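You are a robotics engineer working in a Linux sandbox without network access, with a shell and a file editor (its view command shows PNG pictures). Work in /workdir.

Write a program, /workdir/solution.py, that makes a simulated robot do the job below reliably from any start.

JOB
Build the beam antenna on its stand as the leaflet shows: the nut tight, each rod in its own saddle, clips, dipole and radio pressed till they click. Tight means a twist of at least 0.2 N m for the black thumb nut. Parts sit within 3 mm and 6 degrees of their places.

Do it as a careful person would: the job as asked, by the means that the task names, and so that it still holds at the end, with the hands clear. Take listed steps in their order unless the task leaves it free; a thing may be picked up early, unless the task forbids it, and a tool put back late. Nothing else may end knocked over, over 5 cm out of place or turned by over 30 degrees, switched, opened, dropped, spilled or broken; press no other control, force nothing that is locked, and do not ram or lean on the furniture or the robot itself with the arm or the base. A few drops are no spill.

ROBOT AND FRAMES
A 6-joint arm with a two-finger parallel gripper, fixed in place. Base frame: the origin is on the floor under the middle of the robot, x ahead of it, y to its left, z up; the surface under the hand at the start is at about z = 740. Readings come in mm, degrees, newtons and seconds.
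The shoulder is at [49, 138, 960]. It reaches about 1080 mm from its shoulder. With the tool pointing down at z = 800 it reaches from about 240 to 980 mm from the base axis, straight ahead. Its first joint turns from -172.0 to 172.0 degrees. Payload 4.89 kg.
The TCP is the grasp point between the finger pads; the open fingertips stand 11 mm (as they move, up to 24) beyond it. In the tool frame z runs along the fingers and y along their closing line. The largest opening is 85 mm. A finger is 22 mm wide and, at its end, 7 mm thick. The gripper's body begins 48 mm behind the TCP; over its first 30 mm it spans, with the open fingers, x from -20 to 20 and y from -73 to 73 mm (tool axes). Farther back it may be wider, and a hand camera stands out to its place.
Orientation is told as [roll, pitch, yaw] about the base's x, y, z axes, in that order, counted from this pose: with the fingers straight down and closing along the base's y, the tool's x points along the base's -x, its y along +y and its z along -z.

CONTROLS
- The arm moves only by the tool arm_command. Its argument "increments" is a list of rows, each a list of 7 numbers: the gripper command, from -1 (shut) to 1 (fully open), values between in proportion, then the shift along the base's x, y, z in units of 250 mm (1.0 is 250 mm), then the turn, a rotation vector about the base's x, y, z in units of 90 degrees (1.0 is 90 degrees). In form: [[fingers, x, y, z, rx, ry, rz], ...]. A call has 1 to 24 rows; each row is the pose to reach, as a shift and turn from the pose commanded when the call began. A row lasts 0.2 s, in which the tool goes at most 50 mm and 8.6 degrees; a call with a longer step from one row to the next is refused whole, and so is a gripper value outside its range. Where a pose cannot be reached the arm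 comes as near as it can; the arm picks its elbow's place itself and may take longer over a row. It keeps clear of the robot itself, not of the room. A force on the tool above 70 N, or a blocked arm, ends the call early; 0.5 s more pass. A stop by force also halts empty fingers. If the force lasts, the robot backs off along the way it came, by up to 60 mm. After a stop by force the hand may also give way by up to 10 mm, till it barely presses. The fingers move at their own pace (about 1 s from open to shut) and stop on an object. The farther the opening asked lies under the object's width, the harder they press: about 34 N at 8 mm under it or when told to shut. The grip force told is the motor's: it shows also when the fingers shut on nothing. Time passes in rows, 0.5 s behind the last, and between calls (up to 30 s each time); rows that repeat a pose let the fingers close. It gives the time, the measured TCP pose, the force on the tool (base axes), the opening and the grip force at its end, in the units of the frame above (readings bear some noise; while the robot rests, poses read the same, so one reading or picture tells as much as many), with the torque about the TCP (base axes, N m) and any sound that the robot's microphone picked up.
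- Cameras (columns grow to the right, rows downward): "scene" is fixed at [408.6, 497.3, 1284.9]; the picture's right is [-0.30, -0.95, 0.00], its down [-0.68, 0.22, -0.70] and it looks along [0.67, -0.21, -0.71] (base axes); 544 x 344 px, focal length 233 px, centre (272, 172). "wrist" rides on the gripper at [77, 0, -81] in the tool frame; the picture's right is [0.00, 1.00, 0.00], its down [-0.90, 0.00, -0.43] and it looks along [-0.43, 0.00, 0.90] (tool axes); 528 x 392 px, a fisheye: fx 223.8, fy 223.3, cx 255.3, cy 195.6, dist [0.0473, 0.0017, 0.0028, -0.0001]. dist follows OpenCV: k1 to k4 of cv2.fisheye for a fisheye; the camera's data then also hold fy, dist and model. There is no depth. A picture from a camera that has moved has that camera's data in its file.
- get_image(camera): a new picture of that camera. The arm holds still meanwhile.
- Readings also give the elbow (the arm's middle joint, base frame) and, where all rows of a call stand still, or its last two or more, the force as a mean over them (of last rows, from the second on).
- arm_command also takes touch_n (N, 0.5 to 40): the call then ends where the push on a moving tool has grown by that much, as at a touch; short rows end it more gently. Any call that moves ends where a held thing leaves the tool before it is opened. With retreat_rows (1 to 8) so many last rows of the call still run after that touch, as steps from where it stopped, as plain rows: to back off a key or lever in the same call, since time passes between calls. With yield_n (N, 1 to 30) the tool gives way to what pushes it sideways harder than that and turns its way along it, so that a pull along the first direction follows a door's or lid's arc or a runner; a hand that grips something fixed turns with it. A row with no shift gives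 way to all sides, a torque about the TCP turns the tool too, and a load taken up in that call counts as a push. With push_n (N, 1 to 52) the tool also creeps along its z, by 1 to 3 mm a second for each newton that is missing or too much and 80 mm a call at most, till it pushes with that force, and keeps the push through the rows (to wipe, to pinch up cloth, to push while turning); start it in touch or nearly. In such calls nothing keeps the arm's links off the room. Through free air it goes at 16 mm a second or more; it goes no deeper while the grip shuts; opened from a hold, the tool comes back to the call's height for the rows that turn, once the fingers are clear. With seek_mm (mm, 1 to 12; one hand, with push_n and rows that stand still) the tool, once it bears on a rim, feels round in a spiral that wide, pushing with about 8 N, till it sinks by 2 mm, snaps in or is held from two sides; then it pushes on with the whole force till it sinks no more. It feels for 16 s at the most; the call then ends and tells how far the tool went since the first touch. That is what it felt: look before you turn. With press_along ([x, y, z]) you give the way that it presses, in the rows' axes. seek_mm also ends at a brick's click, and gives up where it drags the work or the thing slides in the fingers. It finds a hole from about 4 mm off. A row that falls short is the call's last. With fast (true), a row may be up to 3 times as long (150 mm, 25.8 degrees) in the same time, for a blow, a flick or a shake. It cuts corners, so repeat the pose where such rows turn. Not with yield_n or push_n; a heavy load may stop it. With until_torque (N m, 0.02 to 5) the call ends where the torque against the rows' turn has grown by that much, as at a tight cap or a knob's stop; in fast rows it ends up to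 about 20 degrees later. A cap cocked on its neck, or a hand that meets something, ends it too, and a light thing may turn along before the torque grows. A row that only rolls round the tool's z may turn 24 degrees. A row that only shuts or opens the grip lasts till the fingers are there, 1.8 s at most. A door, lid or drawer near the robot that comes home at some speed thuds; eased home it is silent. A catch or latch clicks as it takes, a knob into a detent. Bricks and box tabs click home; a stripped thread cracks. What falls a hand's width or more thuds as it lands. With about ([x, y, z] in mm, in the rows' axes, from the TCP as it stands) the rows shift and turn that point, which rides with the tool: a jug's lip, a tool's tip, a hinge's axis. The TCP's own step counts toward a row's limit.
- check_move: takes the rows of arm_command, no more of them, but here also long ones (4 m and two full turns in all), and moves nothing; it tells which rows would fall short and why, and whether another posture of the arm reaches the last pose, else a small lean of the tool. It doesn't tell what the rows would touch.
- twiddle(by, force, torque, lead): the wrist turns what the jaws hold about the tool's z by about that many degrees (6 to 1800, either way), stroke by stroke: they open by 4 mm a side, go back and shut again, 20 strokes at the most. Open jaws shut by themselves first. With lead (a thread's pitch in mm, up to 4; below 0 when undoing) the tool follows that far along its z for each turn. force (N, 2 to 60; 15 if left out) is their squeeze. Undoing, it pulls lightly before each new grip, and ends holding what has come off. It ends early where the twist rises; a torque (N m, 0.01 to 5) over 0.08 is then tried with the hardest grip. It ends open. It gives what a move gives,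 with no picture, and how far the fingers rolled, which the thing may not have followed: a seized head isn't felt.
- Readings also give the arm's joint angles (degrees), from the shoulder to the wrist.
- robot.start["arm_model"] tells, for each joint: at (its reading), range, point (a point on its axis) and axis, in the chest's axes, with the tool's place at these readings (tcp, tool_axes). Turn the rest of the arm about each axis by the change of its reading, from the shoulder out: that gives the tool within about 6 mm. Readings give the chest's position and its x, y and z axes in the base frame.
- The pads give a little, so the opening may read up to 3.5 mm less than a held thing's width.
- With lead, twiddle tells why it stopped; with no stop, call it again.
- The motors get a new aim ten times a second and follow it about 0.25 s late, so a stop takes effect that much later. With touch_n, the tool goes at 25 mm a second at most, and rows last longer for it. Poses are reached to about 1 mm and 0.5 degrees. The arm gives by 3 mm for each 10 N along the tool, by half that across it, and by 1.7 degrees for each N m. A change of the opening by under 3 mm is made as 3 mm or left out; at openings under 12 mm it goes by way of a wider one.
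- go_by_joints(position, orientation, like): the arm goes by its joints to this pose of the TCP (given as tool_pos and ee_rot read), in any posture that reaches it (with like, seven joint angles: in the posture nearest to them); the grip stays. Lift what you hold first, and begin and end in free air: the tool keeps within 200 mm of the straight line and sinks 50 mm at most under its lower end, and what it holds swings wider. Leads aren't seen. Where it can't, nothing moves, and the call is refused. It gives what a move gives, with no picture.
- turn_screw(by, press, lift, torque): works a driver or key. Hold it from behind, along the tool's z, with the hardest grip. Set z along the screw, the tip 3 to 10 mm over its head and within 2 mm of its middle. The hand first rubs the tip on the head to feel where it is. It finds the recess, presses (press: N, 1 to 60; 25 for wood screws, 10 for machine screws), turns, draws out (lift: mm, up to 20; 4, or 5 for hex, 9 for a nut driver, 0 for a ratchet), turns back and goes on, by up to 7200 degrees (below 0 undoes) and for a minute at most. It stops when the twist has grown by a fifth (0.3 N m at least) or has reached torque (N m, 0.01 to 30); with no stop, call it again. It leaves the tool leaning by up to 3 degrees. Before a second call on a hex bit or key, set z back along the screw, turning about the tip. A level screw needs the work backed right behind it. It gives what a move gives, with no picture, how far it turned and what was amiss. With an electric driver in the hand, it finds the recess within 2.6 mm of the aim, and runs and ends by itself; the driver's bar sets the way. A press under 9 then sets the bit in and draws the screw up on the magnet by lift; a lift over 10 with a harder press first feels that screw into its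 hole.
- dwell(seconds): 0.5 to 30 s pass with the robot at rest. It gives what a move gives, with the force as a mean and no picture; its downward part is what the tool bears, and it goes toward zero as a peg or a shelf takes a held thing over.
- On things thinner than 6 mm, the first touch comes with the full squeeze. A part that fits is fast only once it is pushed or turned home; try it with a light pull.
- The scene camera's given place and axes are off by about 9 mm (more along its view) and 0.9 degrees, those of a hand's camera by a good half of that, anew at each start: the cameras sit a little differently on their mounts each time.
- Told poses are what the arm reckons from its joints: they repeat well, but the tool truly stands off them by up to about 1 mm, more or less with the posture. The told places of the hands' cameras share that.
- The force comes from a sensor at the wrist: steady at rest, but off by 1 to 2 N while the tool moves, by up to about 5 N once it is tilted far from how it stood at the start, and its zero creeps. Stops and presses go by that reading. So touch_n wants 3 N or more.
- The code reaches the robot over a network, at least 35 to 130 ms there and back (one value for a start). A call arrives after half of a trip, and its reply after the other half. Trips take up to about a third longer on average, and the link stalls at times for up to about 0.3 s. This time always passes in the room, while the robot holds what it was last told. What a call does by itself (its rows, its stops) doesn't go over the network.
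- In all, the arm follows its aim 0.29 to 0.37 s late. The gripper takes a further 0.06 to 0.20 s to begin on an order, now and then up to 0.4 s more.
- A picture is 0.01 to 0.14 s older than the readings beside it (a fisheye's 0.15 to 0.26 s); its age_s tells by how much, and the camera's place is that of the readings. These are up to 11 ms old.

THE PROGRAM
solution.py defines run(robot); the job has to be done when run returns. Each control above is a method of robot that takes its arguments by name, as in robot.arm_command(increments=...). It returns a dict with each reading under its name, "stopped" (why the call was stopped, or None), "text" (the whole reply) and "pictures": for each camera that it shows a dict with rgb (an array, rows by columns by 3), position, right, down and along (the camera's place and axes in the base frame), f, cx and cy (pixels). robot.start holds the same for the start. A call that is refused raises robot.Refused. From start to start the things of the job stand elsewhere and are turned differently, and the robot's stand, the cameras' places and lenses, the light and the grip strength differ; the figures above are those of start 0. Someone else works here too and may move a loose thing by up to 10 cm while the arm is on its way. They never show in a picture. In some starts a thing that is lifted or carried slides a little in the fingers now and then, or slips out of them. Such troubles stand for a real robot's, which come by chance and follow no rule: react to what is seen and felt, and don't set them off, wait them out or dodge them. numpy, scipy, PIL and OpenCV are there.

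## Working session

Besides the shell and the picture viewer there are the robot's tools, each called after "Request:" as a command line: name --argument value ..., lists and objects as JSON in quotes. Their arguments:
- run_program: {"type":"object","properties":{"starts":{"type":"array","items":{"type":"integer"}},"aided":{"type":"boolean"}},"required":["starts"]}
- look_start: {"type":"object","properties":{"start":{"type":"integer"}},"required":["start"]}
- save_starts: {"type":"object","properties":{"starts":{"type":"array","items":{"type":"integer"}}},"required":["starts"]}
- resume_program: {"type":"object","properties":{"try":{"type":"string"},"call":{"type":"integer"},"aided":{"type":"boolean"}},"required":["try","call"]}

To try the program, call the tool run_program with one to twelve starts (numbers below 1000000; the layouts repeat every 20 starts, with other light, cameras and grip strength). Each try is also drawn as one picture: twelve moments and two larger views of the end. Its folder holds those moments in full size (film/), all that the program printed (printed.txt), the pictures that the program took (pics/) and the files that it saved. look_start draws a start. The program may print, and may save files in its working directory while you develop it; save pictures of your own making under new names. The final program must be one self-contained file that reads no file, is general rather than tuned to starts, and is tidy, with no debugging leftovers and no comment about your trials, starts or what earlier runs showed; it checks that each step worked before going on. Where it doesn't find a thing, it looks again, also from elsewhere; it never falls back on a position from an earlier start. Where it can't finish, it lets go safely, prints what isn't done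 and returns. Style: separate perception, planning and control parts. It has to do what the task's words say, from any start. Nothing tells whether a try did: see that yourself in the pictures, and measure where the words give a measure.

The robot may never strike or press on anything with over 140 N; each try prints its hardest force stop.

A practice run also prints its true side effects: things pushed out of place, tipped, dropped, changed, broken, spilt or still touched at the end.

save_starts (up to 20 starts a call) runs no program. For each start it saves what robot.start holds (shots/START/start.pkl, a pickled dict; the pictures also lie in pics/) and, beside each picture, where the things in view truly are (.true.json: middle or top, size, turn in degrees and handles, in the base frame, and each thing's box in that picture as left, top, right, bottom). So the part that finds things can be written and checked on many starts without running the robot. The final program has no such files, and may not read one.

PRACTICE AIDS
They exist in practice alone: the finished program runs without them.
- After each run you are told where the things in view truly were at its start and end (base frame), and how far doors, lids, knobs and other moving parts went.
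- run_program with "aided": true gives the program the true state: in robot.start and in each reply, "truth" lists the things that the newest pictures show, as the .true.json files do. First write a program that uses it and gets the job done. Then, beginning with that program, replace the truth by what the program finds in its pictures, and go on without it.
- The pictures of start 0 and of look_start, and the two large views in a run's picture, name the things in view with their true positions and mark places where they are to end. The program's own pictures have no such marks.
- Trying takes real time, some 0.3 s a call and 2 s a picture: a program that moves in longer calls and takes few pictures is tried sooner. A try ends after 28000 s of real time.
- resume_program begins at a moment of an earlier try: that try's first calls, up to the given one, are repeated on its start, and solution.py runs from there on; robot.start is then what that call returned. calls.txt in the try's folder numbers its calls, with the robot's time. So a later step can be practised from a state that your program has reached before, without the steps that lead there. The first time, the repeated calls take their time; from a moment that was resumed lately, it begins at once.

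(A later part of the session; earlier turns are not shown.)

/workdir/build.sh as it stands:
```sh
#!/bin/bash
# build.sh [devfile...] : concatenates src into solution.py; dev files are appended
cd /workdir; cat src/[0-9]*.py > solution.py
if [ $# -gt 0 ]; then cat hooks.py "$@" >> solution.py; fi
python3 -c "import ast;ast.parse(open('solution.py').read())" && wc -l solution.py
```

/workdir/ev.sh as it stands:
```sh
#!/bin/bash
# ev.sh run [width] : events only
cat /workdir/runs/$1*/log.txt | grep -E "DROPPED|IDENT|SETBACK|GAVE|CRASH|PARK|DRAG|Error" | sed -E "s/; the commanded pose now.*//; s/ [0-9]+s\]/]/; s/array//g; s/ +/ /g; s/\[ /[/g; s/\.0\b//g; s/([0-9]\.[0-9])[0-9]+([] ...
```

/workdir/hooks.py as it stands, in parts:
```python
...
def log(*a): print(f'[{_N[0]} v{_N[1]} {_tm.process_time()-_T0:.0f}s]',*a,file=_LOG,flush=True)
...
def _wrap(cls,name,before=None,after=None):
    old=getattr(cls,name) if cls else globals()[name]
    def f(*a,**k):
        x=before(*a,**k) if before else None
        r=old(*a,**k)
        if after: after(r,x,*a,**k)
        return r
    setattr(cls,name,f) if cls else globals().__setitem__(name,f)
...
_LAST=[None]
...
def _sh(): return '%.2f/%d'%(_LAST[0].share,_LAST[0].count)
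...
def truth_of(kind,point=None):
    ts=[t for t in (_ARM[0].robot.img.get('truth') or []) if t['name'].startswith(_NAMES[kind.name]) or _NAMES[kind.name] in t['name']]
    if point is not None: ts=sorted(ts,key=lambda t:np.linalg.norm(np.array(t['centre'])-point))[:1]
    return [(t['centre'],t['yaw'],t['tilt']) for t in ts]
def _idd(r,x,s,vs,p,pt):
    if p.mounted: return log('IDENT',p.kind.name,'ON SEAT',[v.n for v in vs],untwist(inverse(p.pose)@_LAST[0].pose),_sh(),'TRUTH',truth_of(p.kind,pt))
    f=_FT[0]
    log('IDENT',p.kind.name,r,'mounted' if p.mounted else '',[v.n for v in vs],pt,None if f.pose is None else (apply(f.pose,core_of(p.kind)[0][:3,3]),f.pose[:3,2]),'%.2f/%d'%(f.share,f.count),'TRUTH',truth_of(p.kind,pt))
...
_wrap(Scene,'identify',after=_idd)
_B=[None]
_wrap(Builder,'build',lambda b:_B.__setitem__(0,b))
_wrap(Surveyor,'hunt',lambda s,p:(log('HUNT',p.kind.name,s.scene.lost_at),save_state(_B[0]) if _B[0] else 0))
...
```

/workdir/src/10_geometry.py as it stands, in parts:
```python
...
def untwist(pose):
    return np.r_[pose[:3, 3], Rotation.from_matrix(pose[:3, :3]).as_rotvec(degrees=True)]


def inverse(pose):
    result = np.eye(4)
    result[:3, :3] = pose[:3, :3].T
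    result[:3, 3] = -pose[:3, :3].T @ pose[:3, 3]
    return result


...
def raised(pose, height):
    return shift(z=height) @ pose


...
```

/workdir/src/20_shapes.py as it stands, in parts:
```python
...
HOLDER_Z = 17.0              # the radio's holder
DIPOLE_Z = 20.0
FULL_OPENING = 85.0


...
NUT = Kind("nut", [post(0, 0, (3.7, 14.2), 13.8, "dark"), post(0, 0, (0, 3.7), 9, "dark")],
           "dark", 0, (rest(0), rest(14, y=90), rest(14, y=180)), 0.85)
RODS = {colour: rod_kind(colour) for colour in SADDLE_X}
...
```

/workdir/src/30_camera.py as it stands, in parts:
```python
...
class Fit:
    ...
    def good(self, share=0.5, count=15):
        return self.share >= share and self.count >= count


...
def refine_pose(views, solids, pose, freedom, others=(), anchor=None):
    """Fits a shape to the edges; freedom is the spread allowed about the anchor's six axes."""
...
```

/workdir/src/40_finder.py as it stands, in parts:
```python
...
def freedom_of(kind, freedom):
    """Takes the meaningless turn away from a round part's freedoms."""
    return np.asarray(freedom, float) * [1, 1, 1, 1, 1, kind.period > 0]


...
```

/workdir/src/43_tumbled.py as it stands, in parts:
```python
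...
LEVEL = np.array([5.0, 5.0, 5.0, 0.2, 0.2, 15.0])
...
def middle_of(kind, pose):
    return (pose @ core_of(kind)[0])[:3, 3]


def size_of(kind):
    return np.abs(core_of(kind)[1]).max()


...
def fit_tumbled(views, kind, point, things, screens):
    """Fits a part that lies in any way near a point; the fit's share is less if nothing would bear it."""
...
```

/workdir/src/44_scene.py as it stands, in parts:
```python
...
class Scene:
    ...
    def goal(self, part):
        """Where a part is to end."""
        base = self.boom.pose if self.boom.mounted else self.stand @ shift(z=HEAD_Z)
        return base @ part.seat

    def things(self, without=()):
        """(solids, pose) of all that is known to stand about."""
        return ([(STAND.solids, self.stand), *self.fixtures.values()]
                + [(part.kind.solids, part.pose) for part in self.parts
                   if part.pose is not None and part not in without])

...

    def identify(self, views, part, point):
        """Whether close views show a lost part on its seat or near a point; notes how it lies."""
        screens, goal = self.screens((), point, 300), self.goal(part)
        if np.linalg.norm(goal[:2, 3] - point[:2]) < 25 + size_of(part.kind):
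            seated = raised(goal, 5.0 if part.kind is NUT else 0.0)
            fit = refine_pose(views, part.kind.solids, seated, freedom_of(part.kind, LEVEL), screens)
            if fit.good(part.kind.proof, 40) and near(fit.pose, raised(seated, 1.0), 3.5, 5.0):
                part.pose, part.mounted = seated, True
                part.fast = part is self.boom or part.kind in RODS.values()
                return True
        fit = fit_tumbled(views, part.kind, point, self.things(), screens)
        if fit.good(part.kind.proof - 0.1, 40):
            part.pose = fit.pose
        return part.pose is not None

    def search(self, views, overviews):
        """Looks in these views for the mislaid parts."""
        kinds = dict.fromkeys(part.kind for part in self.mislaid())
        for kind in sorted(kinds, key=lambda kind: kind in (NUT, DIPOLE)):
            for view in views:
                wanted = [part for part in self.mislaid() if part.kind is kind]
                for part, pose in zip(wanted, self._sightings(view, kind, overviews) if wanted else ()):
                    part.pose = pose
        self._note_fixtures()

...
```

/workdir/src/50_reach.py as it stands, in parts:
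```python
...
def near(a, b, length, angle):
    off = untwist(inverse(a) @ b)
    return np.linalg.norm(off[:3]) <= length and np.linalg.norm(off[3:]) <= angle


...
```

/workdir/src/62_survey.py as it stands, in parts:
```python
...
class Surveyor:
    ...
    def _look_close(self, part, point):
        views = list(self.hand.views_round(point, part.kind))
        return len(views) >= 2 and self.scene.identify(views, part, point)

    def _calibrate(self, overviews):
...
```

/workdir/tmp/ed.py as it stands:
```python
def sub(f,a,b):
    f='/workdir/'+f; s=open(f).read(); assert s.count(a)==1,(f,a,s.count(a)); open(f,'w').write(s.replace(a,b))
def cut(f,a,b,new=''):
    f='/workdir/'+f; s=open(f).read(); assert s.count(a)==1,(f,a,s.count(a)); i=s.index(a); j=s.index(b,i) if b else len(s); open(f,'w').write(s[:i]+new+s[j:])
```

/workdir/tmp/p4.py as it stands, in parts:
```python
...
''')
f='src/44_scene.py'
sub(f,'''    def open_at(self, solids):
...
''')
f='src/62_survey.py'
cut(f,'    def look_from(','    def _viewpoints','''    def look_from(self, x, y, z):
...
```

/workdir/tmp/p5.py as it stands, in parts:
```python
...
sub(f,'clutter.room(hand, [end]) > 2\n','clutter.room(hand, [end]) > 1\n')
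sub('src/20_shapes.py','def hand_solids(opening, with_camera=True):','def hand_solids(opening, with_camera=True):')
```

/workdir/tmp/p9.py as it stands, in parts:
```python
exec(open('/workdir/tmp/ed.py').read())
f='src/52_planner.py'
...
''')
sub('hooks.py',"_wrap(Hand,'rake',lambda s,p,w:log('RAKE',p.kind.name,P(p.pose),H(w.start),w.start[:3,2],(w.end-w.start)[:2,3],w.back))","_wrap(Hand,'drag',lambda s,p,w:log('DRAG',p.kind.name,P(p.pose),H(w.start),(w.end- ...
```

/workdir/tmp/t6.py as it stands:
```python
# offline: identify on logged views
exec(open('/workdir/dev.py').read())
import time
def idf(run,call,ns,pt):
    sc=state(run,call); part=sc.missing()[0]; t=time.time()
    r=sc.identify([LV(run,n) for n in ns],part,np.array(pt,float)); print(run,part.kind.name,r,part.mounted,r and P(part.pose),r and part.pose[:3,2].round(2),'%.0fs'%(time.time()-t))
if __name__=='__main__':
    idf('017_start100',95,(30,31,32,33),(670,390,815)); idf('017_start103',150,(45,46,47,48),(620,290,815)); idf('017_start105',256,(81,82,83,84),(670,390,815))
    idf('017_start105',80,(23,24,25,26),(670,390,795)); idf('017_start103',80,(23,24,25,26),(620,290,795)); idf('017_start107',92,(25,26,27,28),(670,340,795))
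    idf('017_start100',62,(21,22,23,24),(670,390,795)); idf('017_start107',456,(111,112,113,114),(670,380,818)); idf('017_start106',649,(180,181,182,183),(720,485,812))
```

View /workdir/tmp/a.png

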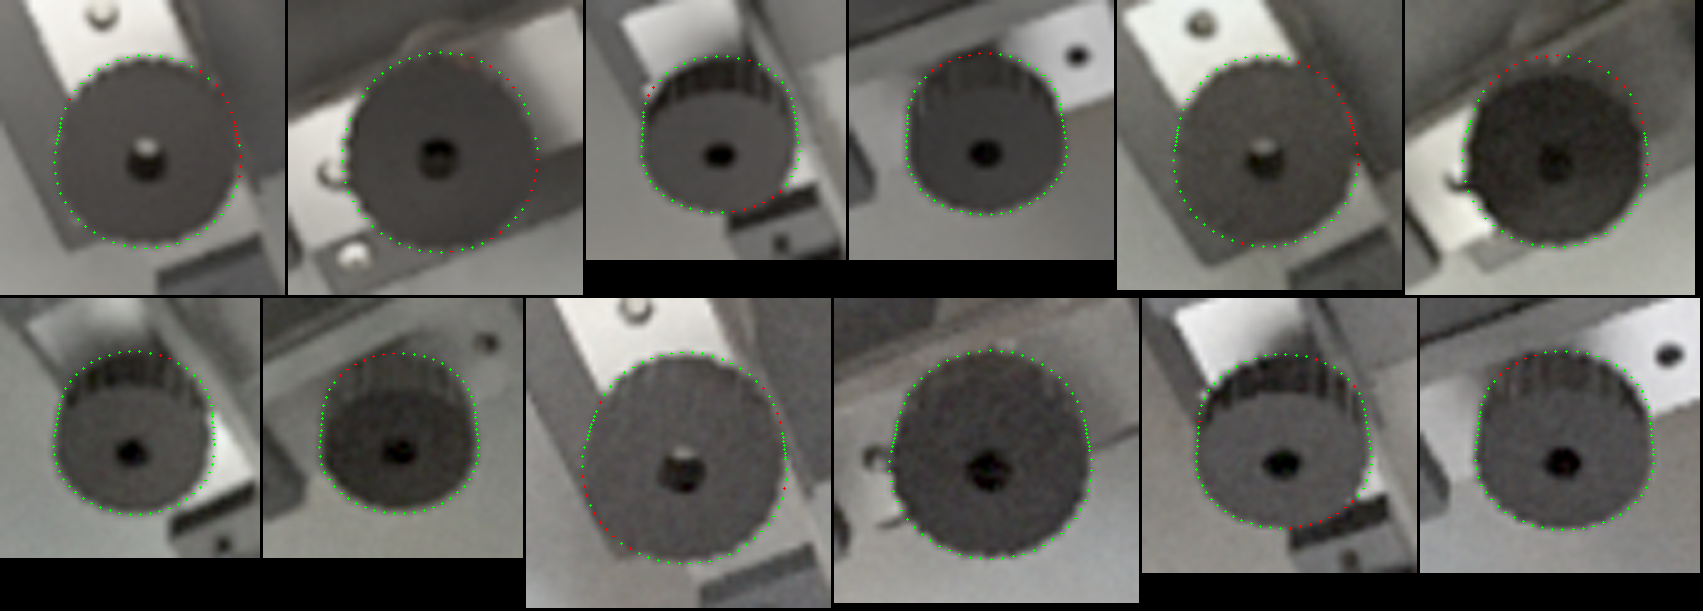

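```bash
cd /workdir && cat > tmp/p10.py <<'E'
exec(open('/workdir/tmp/ed.py').read())
cut('src/44_scene.py','    def identify(self','    def search(self','''    def landed(self, views, part):
        """Whether close views show that a lost part has come down on its own seat; if so, notes that."""
        seated = raised(self.goal(part), NUT_START if part.kind is NUT else 0.0)
        fit = refine_pose(views, part.kind.solids, seated, freedom_of(part.kind, LEVEL),
                          self.screens((), seated[:3, 3], 300))
        if fit.good(min(part.kind.proof, 0.72), 40) and near(fit.pose, raised(seated, 1.0), 3.5, 5.0):
            part.pose, part.mounted = seated, True
            part.fast = part is self.boom or part.kind in RODS.values()
        return part.mounted

    def identify(self, views, part, point):
        """Whether close views show a lost part near a point; if so, notes how it lies."""
        screens = self.screens((), point, 300)
        fit = fit_tumbled(views, part.kind, point, self.things(), screens)
        if (fit.good(part.kind.proof - 0.1, 40)
                and np.linalg.norm(middle_of(part.kind, fit.pose) - point) < 30 + size_of(part.kind) / 3):
            part.pose = fit.pose
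        return part.pose is not None

''')
sub('src/20_shapes.py','DIPOLE_Z = 20.0\n','DIPOLE_Z = 20.0\nNUT_START = 5.0              # so high over its seat the nut meets the thread\n')
sub('src/62_survey.py','''        return len(views) >= 2 and self.scene.identify(views, part, point)
''','''        return len(views) >= 2 and (self.scene.landed(views, part) or self.scene.identify(views, part, point))
''')
E
python3 tmp/p10.py; for r in 100 103 105 106 107 111; do echo == $r; ./ev.sh 017_start$r 190 | grep -E "IDENT" | head -14; done
```

```text
== 100
[80 v24] IDENT boom True mounted [21 22 23 24] [669.8 426. 784.8] (([669.4 389.3 817.5]) ([-0. 0. 1.])) 0.89/1285 TRUTH [([670 390 810] -90 0)]
[112 v33] IDENT nut False [30 31 32 33] [670.7 395.0 819.2] None 0.00/0 TRUTH [([670 390 822] -108 0)]
[123 v37] IDENT nut False [34 35 36 37] [657.1 372.5 769.0] None 0.00/0 TRUTH [([670 390 822] -108 0)]
[158 v52] IDENT nut False [49 50 51 52] [656.9 402.0 765.6] None 0.00/0 TRUTH [([670 390 822] -108 0)]
[169 v56] IDENT nut False [53 54 55 56] [659.7 370.8 815.5] None 0.00/0 TRUTH [([670 390 822] -108 0)]
[185 v62] IDENT nut False [59 60 61 62] [652.7 362.5 774.2] None 0.00/0 TRUTH [([670 390 822] -108 0)]
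== 103
[96 v26] IDENT boom False [23 24 25 26] [653.8 250.6 751.2] None 0.00/0 TRUTH [([727 304 755] -91 0)]
[107 v30] IDENT boom False [27 28 29 30] [618.8 288.9 847.5 ] None 0.00/0 TRUTH [([727 304 755] -91 0)]
[123 v36] IDENT boom True [33 34 35 36] [668.1 285.3 823.9] (([727.9 303.5 762.3]) ([-0. -0. 1.])) 0.94/1049 TRUTH [([727 304 755] -91 0)]
[167 v48] IDENT nut False [45 46 47 48] [626.1 288.8 828.4] None 0.00/0 TRUTH [([620 290 822] -130 0)]
[178 v52] IDENT nut False [49 50 51 52] [604.1 325.4 770.7] None 0.00/0 TRUTH [([620 290 822] -130 0)]
[198 v60] IDENT nut False [57 58 59 60] [613.9 257.4 773.0] (([620.7 289.8  823.1]) ([0.0 -0.1 0.9])) 0.64/316 TRUTH [([620 290 822] -130 0)]
[225 v71] IDENT nut False [68 69 70 71] [611.6 303.3 814.0] None 0.00/0 TRUTH [([620 290 822] -130 0)]
[236 v75] IDENT nut True [72 73 74 75] [609.8 249.6 765.5] (([620.7 289.5 826.4]) ([0. 0. -1.])) 0.83/327 TRUTH [([620 290 822] -130 0)]
== 105
[96 v26] IDENT boom False [23 24 25 26] [683.9 390.6 843.1] None 0.00/0 TRUTH [([757 391 750] -90 90)]
[107 v30] IDENT boom False [27 28 29 30] [691.7 355.6 760.2] None 0.00/0 TRUTH [([757 391 750] -90 90)]
[123 v36] IDENT boom False [33 34 35 36] [641.9 353.7 758.7] None 0.00/0 TRUTH [([757 391 750] -90 90)]
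[154 v49] IDENT boom False [46 47 48 49] [685.6 389.9 845.7] None 0.00/0 TRUTH [([757 391 750] -90 90)]
[165 v53] IDENT boom False [50 51 52 53] [644.1 422.0 772.1] None 0.00/0 TRUTH [([757 391 750] -90 90)]
[180 v58] IDENT boom False [55 56 57 58] [641.3 354.6 762.5] None 0.00/0 TRUTH [([757 391 750] -90 90)]
[196 v64] IDENT boom False [61 62 63 64] [670.5 395.0 795.3] None 0.00/0 TRUTH [([757 391 750] -90 90)]
[210 v69] IDENT boom True [66 67 68 69] [704.1 382.1 760.6] (([750.3  389.9 751.2 ]) ([-1.  -0.0 -0. ])) 0.84/1124 TRUTH [([757 391 750] -90 90)]
[273 v84] IDENT nut False [81 82 83 84] [665.5 392.0 805.8] None 0.00/0 TRUTH [([670 390 822] 36 0)]
[284 v88] IDENT nut False [85 86 87 88] [651.3 415.9 755.1 ] None 0.00/0 TRUTH [([670 390 822] 36 0)]
[298 v93] IDENT nut False [90 91 92 93] [653.0 370.5 772.9] None 0.00/0 TRUTH [([670 390 822] 36 0)]
[331 v107] IDENT nut False [104 105 106 107] [669.1 384.3 819.0] None 0.00/0 TRUTH [([670 390 822] 36 0)]
[342 v111] IDENT nut False [108 109 110 111] [652.3 409.6 770.3] None 0.00/0 TRUTH [([670 390 822] 36 0)]
[358 v117] IDENT nut False [114 115 116 117] [653.7 369.6 771.8] None 0.00/0 TRUTH [([670 390 822] 36 0)]
== 106
[98 v27] IDENT boom True mounted [24 25 26 27] [731.8 367.5 746.7] (([719.9 390.4  817.0]) ([0. -0. 1.])) 0.87/1352 TRUTH [([720 390 810] -90 0)]
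[130 v36] IDENT nut False [33 34 35 36] [726.4 384.3 817.1] None 0.00/0 TRUTH [([720 390 822] -76 0)]
[141 v40] IDENT nut False [37 38 39 40] [706.0 407.6 768.3] None 0.00/0 TRUTH [([720 390 822] -76 0)]
[176 v55] IDENT nut False [52 53 54 55] [724.3 384.4 821.1] None 0.00/0 TRUTH [([720 390 822] -76 0)]
[187 v59] IDENT nut True mounted [56 57 58 59] [709.1 403.4 766.3] (([720.1 390.3 822.5]) ([0. -0. 1.])) 0.90/318 TRUTH [([720 390 822] -76 0)]
[313 v76] IDENT yellow rod True mounted [73 74 75 76] [779.7 430.6 813.5] (([719.4 429.9 815.8]) ([-0. -0. 1.])) 0.95/565 TRUTH [([719 430 814] -90 90)]
[344 v85] IDENT green rod True mounted [82 83 84 85] [777.5 347.3 811.8] (([719.1 347.6 815.7]) ([-0. 0. 1.])) 0.93/563 TRUTH [([719 347 814] -90 90)]
[376 v94] IDENT blue rod True mounted [91 92 93 94] [711.0 294.7 818.1] (([719.9 294.4 815.7]) ([-0. 0. 1.])) 0.92/624 TRUTH [([720 294 814] -90 90)]
[401 v101] IDENT purple rod True [99 100 101] [679.7 76.2 762.8] (([669.6 75.5 760.8]) ([-0. -0. 1.])) 0.92/444 TRUTH [([670 75 759] -89 90)]
[463 v116] IDENT clip False [] [606.7 272.2 758.8] None 0.00/0 TRUTH [([610 271 747] -156 0)]
[472 v119] IDENT clip False [] [607.0 272.1 758.9] None 0.00/0 TRUTH [([610 271 747] -156 0)]
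[505 v128] IDENT clip True mounted [125 126 127 128] [718.1 349.4 831.9] (([719.9 348.3 826.1]) ([0. -0. 1.])) 0.95/138 TRUTH [([720 348 826] -91 0)]
[532 v133] IDENT clip False [] [649.3 370.1 758.9] None 0.00/0 TRUTH [([651 370 747] -91 0)]
[533 v133] IDENT clip False [] [609.1 273.2 758.3] None 0.00/0 TRUTH [([610 271 747] -156 0)]
== 107
[108 v28] IDENT boom False [25 26 27 28] [673.0 364.9 759.7] None 0.00/0 TRUTH [([775 362 755] -88 0)]
[119 v32] IDENT boom False [29 30 31 32] [705.9 298.0 747. ] None 0.00/0 TRUTH [([775 362 755] -88 0)]
[133 v37] IDENT boom False [34 35 36 37] [661.3 319.0 765.3] None 0.00/0 TRUTH [([775 362 755] -88 0)]
[147 v42] IDENT boom True [39 40 41 42] [731.4 339.1 823.8] (([775.5 361.6 761.9]) ([-0. 0. 1.])) 0.94/1081 TRUTH [([775 362 755] -88 0)]
[186 v53] IDENT nut True [50 51 52 53] [721.6 209.9 763.2] (([724.8 208.4 747.7]) ([0. -0. 1.])) 1.00/186 TRUTH [([725 208 747] -45 0)]
[290 v63] IDENT red rod True mounted [62 63] [654.9 490.4 818. ] (([669.8 490.8  815.9 ]) ([-0. 0. 1.])) 0.92/383 TRUTH [([670 491 814] -90 90)]
[319 v71] IDENT yellow rod True mounted [68 69 70 71] [657.7 380.2 816.5] (([669.4 380.3 815.8]) ([-0. 0. 1.])) 0.94/673 TRUTH [([670 380 814] -90 90)]
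[350 v80] IDENT green rod True mounted [77 78 79 80] [658.1 298.2 818.1] (([670.4 298.5 815.6]) ([-0. -0. 1.])) 0.95/630 TRUTH [([670 298 814] -90 90)]
[382 v89] IDENT blue rod True mounted [86 87 88 89] [725.4 244.5 812.1] (([669.6  244.7 815.7]) ([-0. -0. 1.])) 0.95/496 TRUTH [([670 245 814] -90 90)]
[413 v98] IDENT purple rod True mounted [95 96 97 98] [664.6 190.1 816.6] (([669.6  190.6  816.0]) ([-0. 0. 1.])) 0.95/546 TRUTH [([670 190 814] -91 90)]
[432 v102] IDENT clip False [] [607.2 436.1 758.3] None 0.00/0 TRUTH [([609 436 746] 162 180)]
[441 v105] IDENT clip False [] [607. 436.3 758.9] None 0.00/0 TRUTH [([609 436 746] 162 180)]
[473 v114] IDENT clip True [111 112 113 114] [666.8 380.3 832.4] (([608.5 436.2 746.9]) ([-0. 0. -1.])) 0.87/167 TRUTH [([670 380 826] 89 0)]
[481 v117] IDENT clip False [] [605.9 435.2 759.3] None 0.00/0 TRUTH [([609 436 746] 162 180)]
== 111
[131 v34] IDENT boom True mounted [31 32 33 34] [692.7 353.7 746. ] (([670.3 340.0 817.0]) ([-0. -0. 1.])) 0.85/1210 TRUTH [([670 340 810] -91 0)]
[150 v38] IDENT nut False [] [558.4 201.9 761.2] None 0.00/0 TRUTH [([562 202 747] -68 0)]
[151 v38] IDENT nut False [] [612.0 305.2 838.7] None 0.00/0 TRUTH [([562 202 747] -68 0)]
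[161 v42] IDENT nut False [40 41 42] [637. 311.5 783.2] None 0.00/0 TRUTH [([562 202 747] -68 0)]
[165 v43] IDENT nut False [] [551.8 76.7 834.9] None 0.00/0 TRUTH [([562 202 747] -68 0)]
[174 v47] IDENT nut False [] [604.8 85.7 756. ] None 0.00/0 TRUTH [([562 202 747] -68 0)]
[186 v52] IDENT nut False [] [558.4 201.8 762.2] None 0.00/0 TRUTH [([562 202 747] -68 0)]
[187 v52] IDENT nut False [] [609.2 306.4 842.0] None 0.00/0 TRUTH [([562 202 747] -68 0)]
[192 v54] IDENT nut False [] [554.8 84.1 831.8] None 0.00/0 TRUTH [([562 202 747] -68 0)]
```

```bash
cd /workdir && sed -i 's/r=sc.identify(\[LV(run,n) for n in ns\],part,np.array(pt,float))/vs=[LV(run,n) for n in ns]; r=sc.landed(vs,part) or sc.identify(vs,part,np.array(pt,float))/' tmp/t6.py && python3 - <<'E'
exec(open('/workdir/tmp/ed.py').read())
sub('hooks.py',"""    if p.mounted: return log('IDENT',p.kind.name,'ON SEAT',[v.n for v in vs],untwist(inverse(p.pose)@_LAST[0].pose),_sh(),'TRUTH',truth_of(p.kind,pt))
""","")
sub('hooks.py',"_B=[None]\n","""_wrap(Scene,'landed',after=lambda r,x,s,vs,p:log('IDENT' if r else 'not',p.kind.name,'ON SEAT',[v.n for v in vs],untwist(inverse(s.goal(p))@_LAST[0].pose),_sh(),'TRUTH',truth_of(p.kind,s.goal(p)[:3,3])))
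_B=[None]
""")
E
(OMP_NUM_THREADS=1 python3 tmp/t6.py > tmp/o1 2>&1 &) ; OMP_NUM_THREADS=1 python3 tmp/plan_test.py 0 1 2 3 4 5 6 7 8 9 10 11 12 13 14 15 16 17 18 19; cat tmp/o1
```

```text
0 P:clip>215 P:dipo>195 bo nu re ye gr bl pu cl cl cl* cl* cl* di ra 5s
1 P:clip>103 P:clip>157 P:clip>124 P:clip>176 bo nu re ye gr bl pu cl* cl cl cl* cl di ra 4s
2 P:yell>216 P:clip>78 P:dipo>205 bo* nu re ye gr bl pu cl* cl* cl* cl* cl di ra 3s
3 P:clip>235 P:clip>235 P:clip>279 P:clip>262 bo nu re ye gr bl pu cl cl cl cl cl di ra 3s
4 P:nut>80 P:yell>218 P:blue>218 P:purp>183 P:clip>267 P:clip>313 bo nu re ye gr bl pu cl* cl cl cl* cl* di ra 8s
5 P:clip>146 P:clip>65 P:clip>61 P:dipo>165 bo nu re ye gr bl pu cl cl* cl* cl cl di ra 6s
6 P:clip>58 P:clip>79 P:clip>61 P:clip>55 bo nu re ye gr bl pu cl* cl cl* cl cl di ra 5s
7 P:clip>65 P:clip>69 P:clip>148 P:clip>97 P:dipo>165 bo nu re ye gr bl pu cl* cl cl cl* cl di ra 3s
8 P:yell>208 P:blue>232 P:clip>100 P:clip>61 P:clip>168 bo nu re ye gr bl pu cl cl* cl* cl* cl* di ra 4s
9 P:nut>127 P:yell>252 P:clip>82 P:clip>75 bot15 nu ret15 ye gr bl pu clt15 cl cl cl* cl* di ra 4s
10 P:nut>85 P:clip>108 P:clip>307 P:clip>287 P:clip>286 P:dipo>207 bot15 nu re ye gr bl pu cl* cl cl cl cl* di ra 6s
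11 P:nut>101 P:clip>103 P:clip>70 P:clip>72 P:clip>79 P:clip>74 bo nu re ye gr bl pu cl cl* cl cl cl* di ra 7s
12 P:nut>121 P:clip>59 P:clip>204 P:clip>54 bo nu re ye gr bl pu cl* cl cl cl* cl di ra 6s
13 P:clip>369 P:clip>199 P:clip>315 bo nu re ye gr bl pu cl* cl cl* cl cl* di ra 5s
14 P:yell>205 P:clip>92 P:clip>93 bo nu re ye gr bl pu cl cl cl cl* cl* di ra 5s
15 P:clip>103 P:clip>162 P:clip>85 bo nu re ye gr bl pu cl cl cl cl cl* di ra 5s
16 P:clip>193 P:clip>66 P:clip>145 bo nu re ye gr bl pu cl cl* cl cl cl* di ra 4s
17 P:clip>85 P:clip>117 P:clip>155 bo nu re ye gr bl pu cl* cl cl cl* cl* di ra 4s
18 P:clip>202 P:clip>252 bo nu re ye gr bl pu cl cl cl cl* cl* di ra 5s
19 P:clip>113 P:clip>125 P:dipo>123 bo nu re ye gr bl pu cl cl* cl cl cl* di ra 4s
```

```bash
cd /workdir && sleep 45; cat tmp/o1; ./build.sh tmp/drop.py
```

```text
017_start100 nut True True [669.81 389.05 815.   -90.03   0.  ] [-0.  0.  1.] 0s
017_start103 nut True True [621.15 289.58 814.92 -90.15   0.  ] [-0.  0.  1.] 0s
017_start105 nut True True [669.69 389.4  814.99 -90.07   0.  ] [ 0. -0.  1.] 0s
017_start105 boom False False False False 30s
017_start103 boom False False False False 44s
017_start107 boom False False False False 30s
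017_start100 boom True True [669.81 389.05 795.   -90.03   0.  ] [-0.  0.  1.] 1s
017_start107 clip True True [670.13 380.36 817.94 -90.08   0.  ] [0. 0. 1.] 0s
017_start106 dipole True True [720.26 485.35 811.95 -90.1    0.  ] [0. 0. 1.] 0s
2272 solution.py
```

Request:
run_program --starts '[100,103,105,106,107,111]' --aided true

```text
start 100: the program ran to its end; ended at 1513 s after 713 calls; force stops 0; side effects: none; picture: runs/018_start100/film.png
truly, at the start (base frame, mm): antenna boom middle [811.0, 306.0, 755.0], turned -81.0 degrees; red antenna rod middle [634.0, 73.0, 759.0], turned -52.0 degrees; yellow antenna rod middle [568.0, 158.0, 759.0], turned -52.0 degrees; green antenna rod middle [656.0, 44.0, 759.0], turned -52.0 degrees; blue antenna rod middle [590.0, 130.0, 759.0], turned -52.0 degrees; purple antenna rod middle [612.0, 101.0, 759.0], turned -52.0 degrees; black thumb nut middle [591.0, 401.0, 747.0], turned -23.0 degrees; orange rod clip middle [636.0, 565.0, 747.0], turned -112.0 degrees; orange rod clip middle [568.0, 477.0, 747.0], turned -70.0 degrees; orange rod clip middle [549.0, 534.0, 747.0], turned -68.0 degrees; orange rod clip middle [510.0, 464.0, 747.0], turned -72.0 degrees; orange rod clip middle [512.0, 277.0, 747.0], turned -92.0 degrees; white dipole block middle [676.0, 293.0, 750.0], turned 73.0 degrees; teal link radio middle [923.0, 115.0, 773.0], turned -123.0 degrees; rod rest middle [612.0, 101.0, 750.0], turned -52.0 degrees
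truly, at the end (base frame, mm): antenna boom middle [670.0, 390.0, 809.0], turned -90.0 degrees; red antenna rod middle [672.0, 541.0, 814.0], turned -91.0 degrees; yellow antenna rod middle [670.0, 431.0, 814.0], turned -89.0 degrees; green antenna rod middle [670.0, 348.0, 814.0], turned -90.0 degrees; blue antenna rod middle [670.0, 294.0, 814.0], turned -90.0 degrees; purple antenna rod middle [669.0, 241.0, 814.0], turned -91.0 degrees; black thumb nut middle [670.0, 390.0, 816.0], turned -141.0 degrees; orange rod clip middle [669.0, 294.0, 825.0], turned -90.0 degrees; orange rod clip middle [670.0, 430.0, 825.0], turned -90.0 degrees; orange rod clip middle [670.0, 348.0, 825.0], turned -90.0 degrees; orange rod clip middle [669.0, 240.0, 825.0], turned -90.0 degrees; orange rod clip middle [671.0, 540.0, 825.0], turned -90.0 degrees; white dipole block middle [671.0, 485.0, 822.0], turned 90.0 degrees; teal link radio middle [711.0, 484.0, 750.0], turned 4.0 degrees; rod rest middle [613.0, 101.0, 750.0], turned -52.0 degrees; leaflet middle [1007.0, 379.0, 873.0], turned -85.0 degrees
gave up radio
dropped 14 undone []

start 103: the program ran to its end; ended at 1998 s after 916 calls; force stops 0; side effects: none; picture: runs/018_start103/film.png
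truly, at the start (base frame, mm): antenna boom middle [727.0, 304.0, 755.0], turned -91.0 degrees; red antenna rod middle [609.0, -26.0, 759.0], turned -91.0 degrees; yellow antenna rod middle [611.0, 82.0, 759.0], turned -91.0 degrees; green antenna rod middle [609.0, -62.0, 759.0], turned -91.0 degrees; blue antenna rod middle [610.0, 46.0, 759.0], turned -91.0 degrees; purple antenna rod middle [610.0, 10.0, 759.0], turned -91.0 degrees; black thumb nut middle [662.0, -179.0, 747.0], turned -111.0 degrees; orange rod clip middle [536.0, 384.0, 747.0], turned -118.0 degrees; orange rod clip middle [475.0, 374.0, 747.0], turned -96.0 degrees; orange rod clip middle [565.0, 450.0, 747.0], turned -94.0 degrees; orange rod clip middle [521.0, 279.0, 747.0], turned -105.0 degrees; orange rod clip middle [538.0, 209.0, 747.0], turned -93.0 degrees; white dipole block middle [737.0, 16.0, 750.0], turned 174.0 degrees; teal link radio middle [835.0, -16.0, 773.0], turned -97.0 degrees; rod rest middle [610.0, 9.0, 750.0], turned -91.0 degrees
truly, at the end (base frame, mm): antenna boom middle [620.0, 290.0, 809.0], turned -90.0 degrees; red antenna rod middle [621.0, 440.0, 814.0], turned 90.0 degrees; yellow antenna rod middle [620.0, 330.0, 814.0], turned -89.0 degrees; green antenna rod middle [482.0, 117.0, 746.0], turned -8.0 degrees; blue antenna rod middle [620.0, 194.0, 814.0], turned -90.0 degrees; purple antenna rod middle [619.0, 140.0, 814.0], turned -90.0 degrees; black thumb nut middle [620.0, 290.0, 816.0], turned -156.0 degrees; orange rod clip middle [620.0, 194.0, 825.0], turned -91.0 degrees; orange rod clip middle [620.0, 248.0, 825.0], turned -89.0 degrees; orange rod clip middle [619.0, 140.0, 825.0], turned -89.0 degrees; orange rod clip middle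 [620.0, 440.0, 825.0], turned 90.0 degrees; orange rod clip middle [620.0, 330.0, 825.0], turned 90.0 degrees; white dipole block middle [620.0, 385.0, 822.0], turned -91.0 degrees; rod rest middle [609.0, 8.0, 750.0], turned -91.0 degrees
gave up radio
dropped 14 undone ['green rod']

start 105: the program ran to its end; ended at 1473 s after 692 calls; force stops 0; side effects: none; picture: runs/018_start105/film.png
truly, at the start (base frame, mm): antenna boom middle [837.0, 397.0, 755.0], turned -90.0 degrees; red antenna rod middle [608.0, 58.0, 759.0], turned -116.0 degrees; yellow antenna rod middle [654.0, 156.0, 759.0], turned -116.0 degrees; green antenna rod middle [592.0, 26.0, 759.0], turned -116.0 degrees; blue antenna rod middle [639.0, 123.0, 759.0], turned -116.0 degrees; purple antenna rod middle [623.0, 91.0, 759.0], turned -116.0 degrees; black thumb nut middle [591.0, 388.0, 747.0], turned 119.0 degrees; orange rod clip middle [599.0, 529.0, 747.0], turned -79.0 degrees; orange rod clip middle [537.0, 516.0, 747.0], turned -67.0 degrees; orange rod clip middle [551.0, 459.0, 747.0], turned -114.0 degrees; orange rod clip middle [595.0, 329.0, 747.0], turned -102.0 degrees; orange rod clip middle [583.0, 265.0, 747.0], turned -123.0 degrees; white dipole block middle [719.0, 321.0, 750.0], turned -25.0 degrees; teal link radio middle [858.0, 59.0, 773.0], turned -108.0 degrees; rod rest middle [623.0, 90.0, 750.0], turned -116.0 degrees
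truly, at the end (base frame, mm): antenna boom middle [670.0, 390.0, 809.0], turned -91.0 degrees; red antenna rod middle [673.0, 540.0, 814.0], turned -91.0 degrees; yellow antenna rod middle [671.0, 430.0, 814.0], turned -91.0 degrees; green antenna rod middle [670.0, 348.0, 814.0], turned -91.0 degrees; blue antenna rod middle [669.0, 294.0, 814.0], turned -90.0 degrees; purple antenna rod middle [668.0, 240.0, 814.0], turned -91.0 degrees; black thumb nut middle [670.0, 390.0, 816.0], turned -6.0 degrees; orange rod clip middle [670.0, 348.0, 825.0], turned -91.0 degrees; orange rod clip middle [669.0, 294.0, 825.0], turned -92.0 degrees; orange rod clip middle [668.0, 240.0, 825.0], turned -91.0 degrees; orange rod clip middle [671.0, 430.0, 825.0], turned 89.0 degrees; orange rod clip middle [673.0, 540.0, 825.0], turned -91.0 degrees; white dipole block middle [672.0, 485.0, 822.0], turned -92.0 degrees; teal link radio middle [672.0, 485.0, 849.0], turned -86.0 degrees; rod rest middle [623.0, 91.0, 750.0], turned -116.0 degrees
dropped 14 undone []

start 106: the program ran to its end; ended at 1368 s after 650 calls; force stops 0; side effects: none; picture: runs/018_start106/film.png
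truly, at the start (base frame, mm): antenna boom middle [804.0, 422.0, 755.0], turned -98.0 degrees; red antenna rod middle [669.0, 39.0, 759.0], turned -90.0 degrees; yellow antenna rod middle [668.0, 147.0, 759.0], turned -90.0 degrees; green antenna rod middle [669.0, 3.0, 759.0], turned -90.0 degrees; blue antenna rod middle [668.0, 111.0, 759.0], turned -90.0 degrees; purple antenna rod middle [668.0, 75.0, 759.0], turned -90.0 degrees; black thumb nut middle [884.0, -38.0, 747.0], turned -37.0 degrees; orange rod clip middle [654.0, 423.0, 747.0], turned -92.0 degrees; orange rod clip middle [675.0, 494.0, 747.0], turned -72.0 degrees; orange rod clip middle [641.0, 549.0, 747.0], turned -75.0 degrees; orange rod clip middle [651.0, 308.0, 747.0], turned -113.0 degrees; orange rod clip middle [672.0, 196.0, 747.0], turned -110.0 degrees; white dipole block middle [821.0, 76.0, 750.0], turned -8.0 degrees; teal link radio middle [893.0, 126.0, 773.0], turned -93.0 degrees; rod rest middle [668.0, 74.0, 750.0], turned -90.0 degrees
truly, at the end (base frame, mm): antenna boom middle [720.0, 390.0, 809.0], turned -90.0 degrees; red antenna rod middle [721.0, 540.0, 814.0], turned -89.0 degrees; yellow antenna rod middle [720.0, 430.0, 814.0], turned -89.0 degrees; green antenna rod middle [719.0, 348.0, 814.0], turned -89.0 degrees; blue antenna rod middle [720.0, 294.0, 814.0], turned -91.0 degrees; purple antenna rod middle [720.0, 240.0, 814.0], turned -90.0 degrees; black thumb nut middle [720.0, 390.0, 816.0], turned -113.0 degrees; orange rod clip middle [720.0, 348.0, 825.0], turned -90.0 degrees; orange rod clip middle [720.0, 294.0, 825.0], turned 90.0 degrees; orange rod clip middle [719.0, 240.0, 825.0], turned -90.0 degrees; orange rod clip middle [720.0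, 540.0, 826.0], turned -89.0 degrees; orange rod clip middle [720.0, 430.0, 825.0], turned -90.0 degrees; white dipole block middle [720.0, 485.0, 822.0], turned -90.0 degrees; teal link radio middle [720.0, 485.0, 849.0], turned -76.0 degrees; rod rest middle [668.0, 77.0, 750.0], turned -90.0 degrees; plug stand middle [893.0, 126.0, 748.0], turned -93.0 degrees
dropped 14 undone []

start 107: the program ran to its end; ended at 2072 s after 937 calls; force stops 0; side effects: none; picture: runs/018_start107/film.png
truly, at the start (base frame, mm): antenna boom middle [867.0, 369.0, 755.0], turned -90.0 degrees; red antenna rod middle [697.0, -16.0, 759.0], turned -108.0 degrees; yellow antenna rod middle [730.0, 87.0, 759.0], turned -108.0 degrees; green antenna rod middle [687.0, -50.0, 759.0], turned -108.0 degrees; blue antenna rod middle [719.0, 52.0, 759.0], turned -108.0 degrees; purple antenna rod middle [708.0, 18.0, 759.0], turned -108.0 degrees; black thumb nut middle [747.0, 154.0, 747.0], turned -15.0 degrees; orange rod clip middle [579.0, 367.0, 747.0], turned -105.0 degrees; orange rod clip middle [594.0, 477.0, 747.0], turned -53.0 degrees; orange rod clip middle [600.0, 426.0, 747.0], turned -93.0 degrees; orange rod clip middle [542.0, 438.0, 747.0], turned -65.0 degrees; orange rod clip middle [592.0, 317.0, 747.0], turned -71.0 degrees; white dipole block middle [667.0, 232.0, 750.0], turned 111.0 degrees; teal link radio middle [831.0, 1.0, 773.0], turned -56.0 degrees; teal cell middle [805.0, -348.0, 755.0], turned -90.0 degrees; teal cell middle [805.0, -393.0, 755.0], turned -90.0 degrees
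truly, at the end (base frame, mm): antenna boom middle [670.0, 340.0, 809.0], turned -90.0 degrees; red antenna rod middle [670.0, 490.0, 814.0], turned -91.0 degrees; yellow antenna rod middle [670.0, 380.0, 814.0], turned -90.0 degrees; green antenna rod middle [670.0, 298.0, 814.0], turned -90.0 degrees; blue antenna rod middle [670.0, 244.0, 814.0], turned -90.0 degrees; purple antenna rod middle [669.0, 190.0, 814.0], turned -90.0 degrees; black thumb nut middle [670.0, 340.0, 816.0], turned -100.0 degrees; orange rod clip middle [670.0, 380.0, 826.0], turned -90.0 degrees; orange rod clip middle [670.0, 190.0, 825.0], turned 90.0 degrees; orange rod clip middle [511.0, 230.0, 748.0], turned -90.0 degrees; orange rod clip middle [670.0, 244.0, 825.0], turned -90.0 degrees; orange rod clip middle [643.0, 443.0, 747.0], turned -86.0 degrees; white dipole block middle [590.0, 76.0, 750.0], turned 159.0 degrees; teal link radio middle [665.0, 432.0, 837.0], turned -30.0 degrees; leaflet middle [1024.0, 280.0, 873.0], turned -85.0 degrees
gave up clip
gave up clip
gave up dipole
dropped 14 undone ['radio']

start 111: the program ran to its end; ended at 1709 s after 804 calls; force stops 0; side effects: none; picture: runs/018_start111/film.png
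truly, at the start (base frame, mm): antenna boom middle [769.0, 245.0, 755.0], turned -84.0 degrees; red antenna rod middle [604.0, -11.0, 759.0], turned -57.0 degrees; yellow antenna rod middle [546.0, 80.0, 759.0], turned -57.0 degrees; green antenna rod middle [624.0, -41.0, 759.0], turned -57.0 degrees; blue antenna rod middle [565.0, 49.0, 759.0], turned -57.0 degrees; purple antenna rod middle [585.0, 19.0, 759.0], turned -57.0 degrees; black thumb nut middle [696.0, 221.0, 747.0], turned -67.0 degrees; orange rod clip middle [645.0, 470.0, 747.0], turned -56.0 degrees; orange rod clip middle [600.0, 497.0, 747.0], turned -106.0 degrees; orange rod clip middle [608.0, 413.0, 747.0], turned -108.0 degrees; orange rod clip middle [611.0, 246.0, 747.0], turned -103.0 degrees; orange rod clip middle [582.0, 298.0, 747.0], turned -55.0 degrees; white dipole block middle [874.0, -8.0, 750.0], turned -91.0 degrees; teal link radio middle [863.0, 79.0, 773.0], turned -106.0 degrees; rod rest middle [585.0, 19.0, 750.0], turned -57.0 degrees
truly, at the end (base frame, mm): antenna boom middle [670.0, 340.0, 809.0], turned -90.0 degrees; red antenna rod middle [669.0, 490.0, 814.0], turned -90.0 degrees; yellow antenna rod middle [670.0, 380.0, 814.0], turned -90.0 degrees; green antenna rod middle [670.0, 298.0, 814.0], turned -90.0 degrees; blue antenna rod middle [670.0, 244.0, 814.0], turned 90.0 degrees; purple antenna rod middle [670.0, 190.0, 814.0], turned -90.0 degrees; black thumb nut middle [670.0, 340.0, 816.0], turned 62.0 degrees; orange rod clip middle [670.0, 244.0, 825.0], turned 90.0 degrees; orange rod clip middle [670.0, 298.0, 825.0], turned 90.0 degrees; orange rod clip middle [670.0, 190.0, 825.0], turned -90.0 degrees; orange rod clip middle [670.0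, 380.0, 825.0], turned -90.0 degrees; orange rod clip middle [669.0, 490.0, 825.0], turned 90.0 degrees; white dipole block middle [670.0, 435.0, 822.0], turned -90.0 degrees; teal link radio middle [670.0, 435.0, 849.0], turned -9.0 degrees
dropped 14 undone []
```

```bash
cd /workdir; for r in 100 103; do echo == $r; ./ev.sh 018_start$r 170 | grep -vE "PARK|ON SEAT|left the tool" | tail -32; done
```

```text
== 100
[58 v17] DROPPED boom [669.7 389.5 837.7 89.6 0.1]
[61 v17] SETBACK the boom slipped out
[84 v23] DROPPED nut [670.4 389.7 843.8 -52.7 0.2]
[87 v23] SETBACK the nut slipped out
[177 v29] DROPPED red rod [633.1 333.4 872.2 15.8 0.1]
[198 v36] IDENT red rod True [33 34 35 36] [608.4 225.8 785.8] (([606.1 225.7 786.3]) ([-0.4 -0.1 0.8])) 0.91/638 TRUTH [([606 227 784] -13 120)]
[222 v41] DROPPED yellow rod [600.3 203.8 872.3 32.8 0.4]
[243 v48] IDENT yellow rod True [45 46 47 48] [569.9 159.5 767.0] (([569.3 158.3  761.2]) ([0. 0. 1.])) 0.94/546 TRUTH [([570 159 759] -52 90)]
[263 v52] DROPPED green rod [685.7 218.1 871.7 16.5 0.1]
[284 v59] IDENT green rod True [56 57 58 59] [685.3 210.8 759.4] (([681.0 213.8 752.9]) ([-0.1  0.0 0.9])) 0.85/490 TRUTH [([682 215 750] 65 96)]
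[323 v66] DROPPED blue rod [636.4 193.5 871.7 25.1 0.3]
[344 v73] IDENT blue rod True [70 71 72 73] [592.4 130.5 764.7] (([591.1 129.0 761.1]) ([0. 0. 1.])) 0.95/494 TRUTH [([592 130 759] -52 90)]
[366 v78] DROPPED purple rod [692. 239.5 851. -0.4 0.2]
[391 v84] DROPPED clip [671.8 539.2 856.6 -0.6 0.3]
[425 v91] DROPPED clip [670.4 430. 857.2 89.4 0.2]
[458 v98] DROPPED clip [669.8 347.4 855.2 -0.5 0.2]
[490 v105] SETBACK the clip has slid too far in the fingers
[492 v105] DROPPED clip [588. 354.3 866.1 49.7 5.1 ]
[513 v112] IDENT clip True [109 110 111 112] [614.8 322.1 759.8] (([616.9 321.8 747.2]) ([-0. -0. 1.])) 0.89/139 TRUTH [([617 323 747] -73 0)]
[554 v120] DROPPED clip [668.3 239.6 849.8 -0.4 0.1]
[557 v120] SETBACK the clip slipped out
[585 v126] DROPPED dipole [671. 483.4 882.7 -0.5 0.4]
[600 v130] IDENT dipole False [127 128 129 130] [670.9 484.3 812.0] (([745.0 406.9 752.7]) ([0. 0. 1.])) 0.83/506 TRUTH [([745 408 750] 42 0)]
[617 v137] IDENT dipole True [134 135 136 137] [741.8 409.5 765.3] (([745.2 406.8 752.9 ]) ([-0. 0. 1.])) 0.87/750 TRUTH [([745 408 750] 42 0)]
[617 v137] DRAG dipole [745.2 406.8 741.6 -137.7 0. ] [786.6 359.5 774.8 -60. 20. ] [60.6 35. ] w 7 above
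[644 v144] IDENT dipole True [141 142 143 144] [808.5 440.9 787.2] (([814.9 448.4 752.6]) ([-0. 0. 1.])) 0.90/760 TRUTH [([815 450 750] 30 0)]
[669 v148] DROPPED radio [710.7 426.4 907.3 24.6 0.3]
[690 v155] IDENT radio True [152 153 154 155] [709.6 475.3 766.3] (([710.4 479.3  750.6]) ([0.0 -1.  -0. ])) 0.73/219 TRUTH [([711 484 750] 4 90)]
[690 v155] SETBACK the radio can't be brought to its seat
[707 v162] IDENT radio True [159 160 161 162] [711.2 477.1 765.1 ] (([710.6  479.0 750.7]) ([0.0 -1.  -0. ])) 0.77/215 TRUTH [([711 484 750] 4 90)]
[707 v162] SETBACK the radio can't be brought to its seat
[707 v162] GAVE UP radio
== 103
[282 v55] IDENT yellow rod True [52 53 54 55] [608.1 80.5 765.1] (([610.0 80.6 760.7]) ([-0. 0. 1.])) 0.92/551 TRUTH [([609 81 759] -91 90)]
[303 v59] DROPPED green rod [634.4 -29.4 860.5 -0.7 0.2]
[324 v66] IDENT green rod True [63 64 65 66] [611.9 -64.3 761.9 ] (([610.5 -64.4 760.6]) ([-0. 0. 1.])) 0.93/542 TRUTH [([610 -63 759] -91 90)]
[345 v70] DROPPED blue rod [590.1 103.5 860.3 -0.6 0.1]
[366 v77] IDENT blue rod True [74 75 76 77] [604.7 44.9 763.0] (([607.8 44.0 760.3]) ([0. -0. 1.])) 0.93/527 TRUTH [([607 45 759] -91 90)]
[387 v81] DROPPED purple rod [589.8 40.3 860.4 -0.7 0.2]
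[408 v88] IDENT purple rod True [85 86 87 88] [608.5 7.3 762.5] (([608.3 7.2 760.5]) ([-0. 0. 1.])) 0.92/498 TRUTH [([608 8 759] -90 90)]
[429 v92] DROPPED clip [557.9 345.8 865.8 62.9 0.2]
[450 v99] IDENT clip True [96 97 98 99] [554.1 260.5 759.1] (([555.1 257.8 747.7]) ([0. 0. -1.])) 0.95/230 TRUTH [([554 258 746] -128 180)]
[511 v109] DROPPED clip [585.5 282.2 866.1 63.3 0.2]
[532 v116] IDENT clip True [113 114 115 116] [521.3 199.9 759.2] (([520.7 197.7 747.7]) ([-0. 0. -1.])) 0.97/267 TRUTH [([520 198 746] 59 180)]
[594 v127] DROPPED clip [620.6 248.2 851.5 89.7 0.2]
[597 v127] SETBACK the clip slipped out
[625 v133] DROPPED clip [620.7 193.1 865.2 -0.5 0.1]
[659 v140] DROPPED clip [620.5 139.5 852.2 89.9 0.3]
[662 v140] SETBACK the clip slipped out
[692 v147] DROPPED dipole [622.4 384.2 849.1 -0.3 0.3]
[723 v153] DROPPED radio [620.5 384.3 893.8 29.7 0.2]
[738 v157] IDENT radio False [154 155 156 157] [620.7 384.1 832.0] (([673.6 353.9 750.5]) ([-0.0 -1.  -0. ])) 0.64/207 TRUTH [([673 358 750] 1 90)]
[755 v164] IDENT radio True [161 162 163 164] [672.0 352.6 764.2] (([674.3 353.6 752.4]) ([-0.  -1.  -0.0])) 0.67/218 TRUTH [([673 358 750] 1 90)]
[755 v164] SETBACK the radio can't be brought to its seat
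[772 v171] IDENT radio True [168 169 170 171] [673.3 352.5 764.3] (([673.8 354.0 750.4]) ([0.0 -1.  0. ])) 0.66/229 TRUTH [([673 358 750] 1 90)]
[772 v171] SETBACK the radio can't be brought to its seat
[772 v171] GAVE UP radio
[777 v173] SETBACK the green rod isn't on its seat
[787 v177] IDENT green rod False [174 175 176 177] [620.0 247.1 815.7] (([542.3 252.3 748.0]) ([-0.0 0.  1. ])) 0.88/419 TRUTH [([541 253 747] -101 93)]
[804 v184] IDENT green rod True [181 182 183 184] [549.1 251.5 755.0] (([542.0 252.4 748.8]) ([-0.0 0.  1. ])) 0.89/545 TRUTH [([541 253 747] -101 93)]
[830 v189] SETBACK the green rod has slid too far in the fingers
[849 v193] SETBACK the green rod has slid too far in the fingers
[868 v197] SETBACK the green rod has slid too far in the fingers
[888 v201] SETBACK the green rod has slid too far in the fingers
[908 v205] SETBACK the green rod has slid too far in the fingers
```

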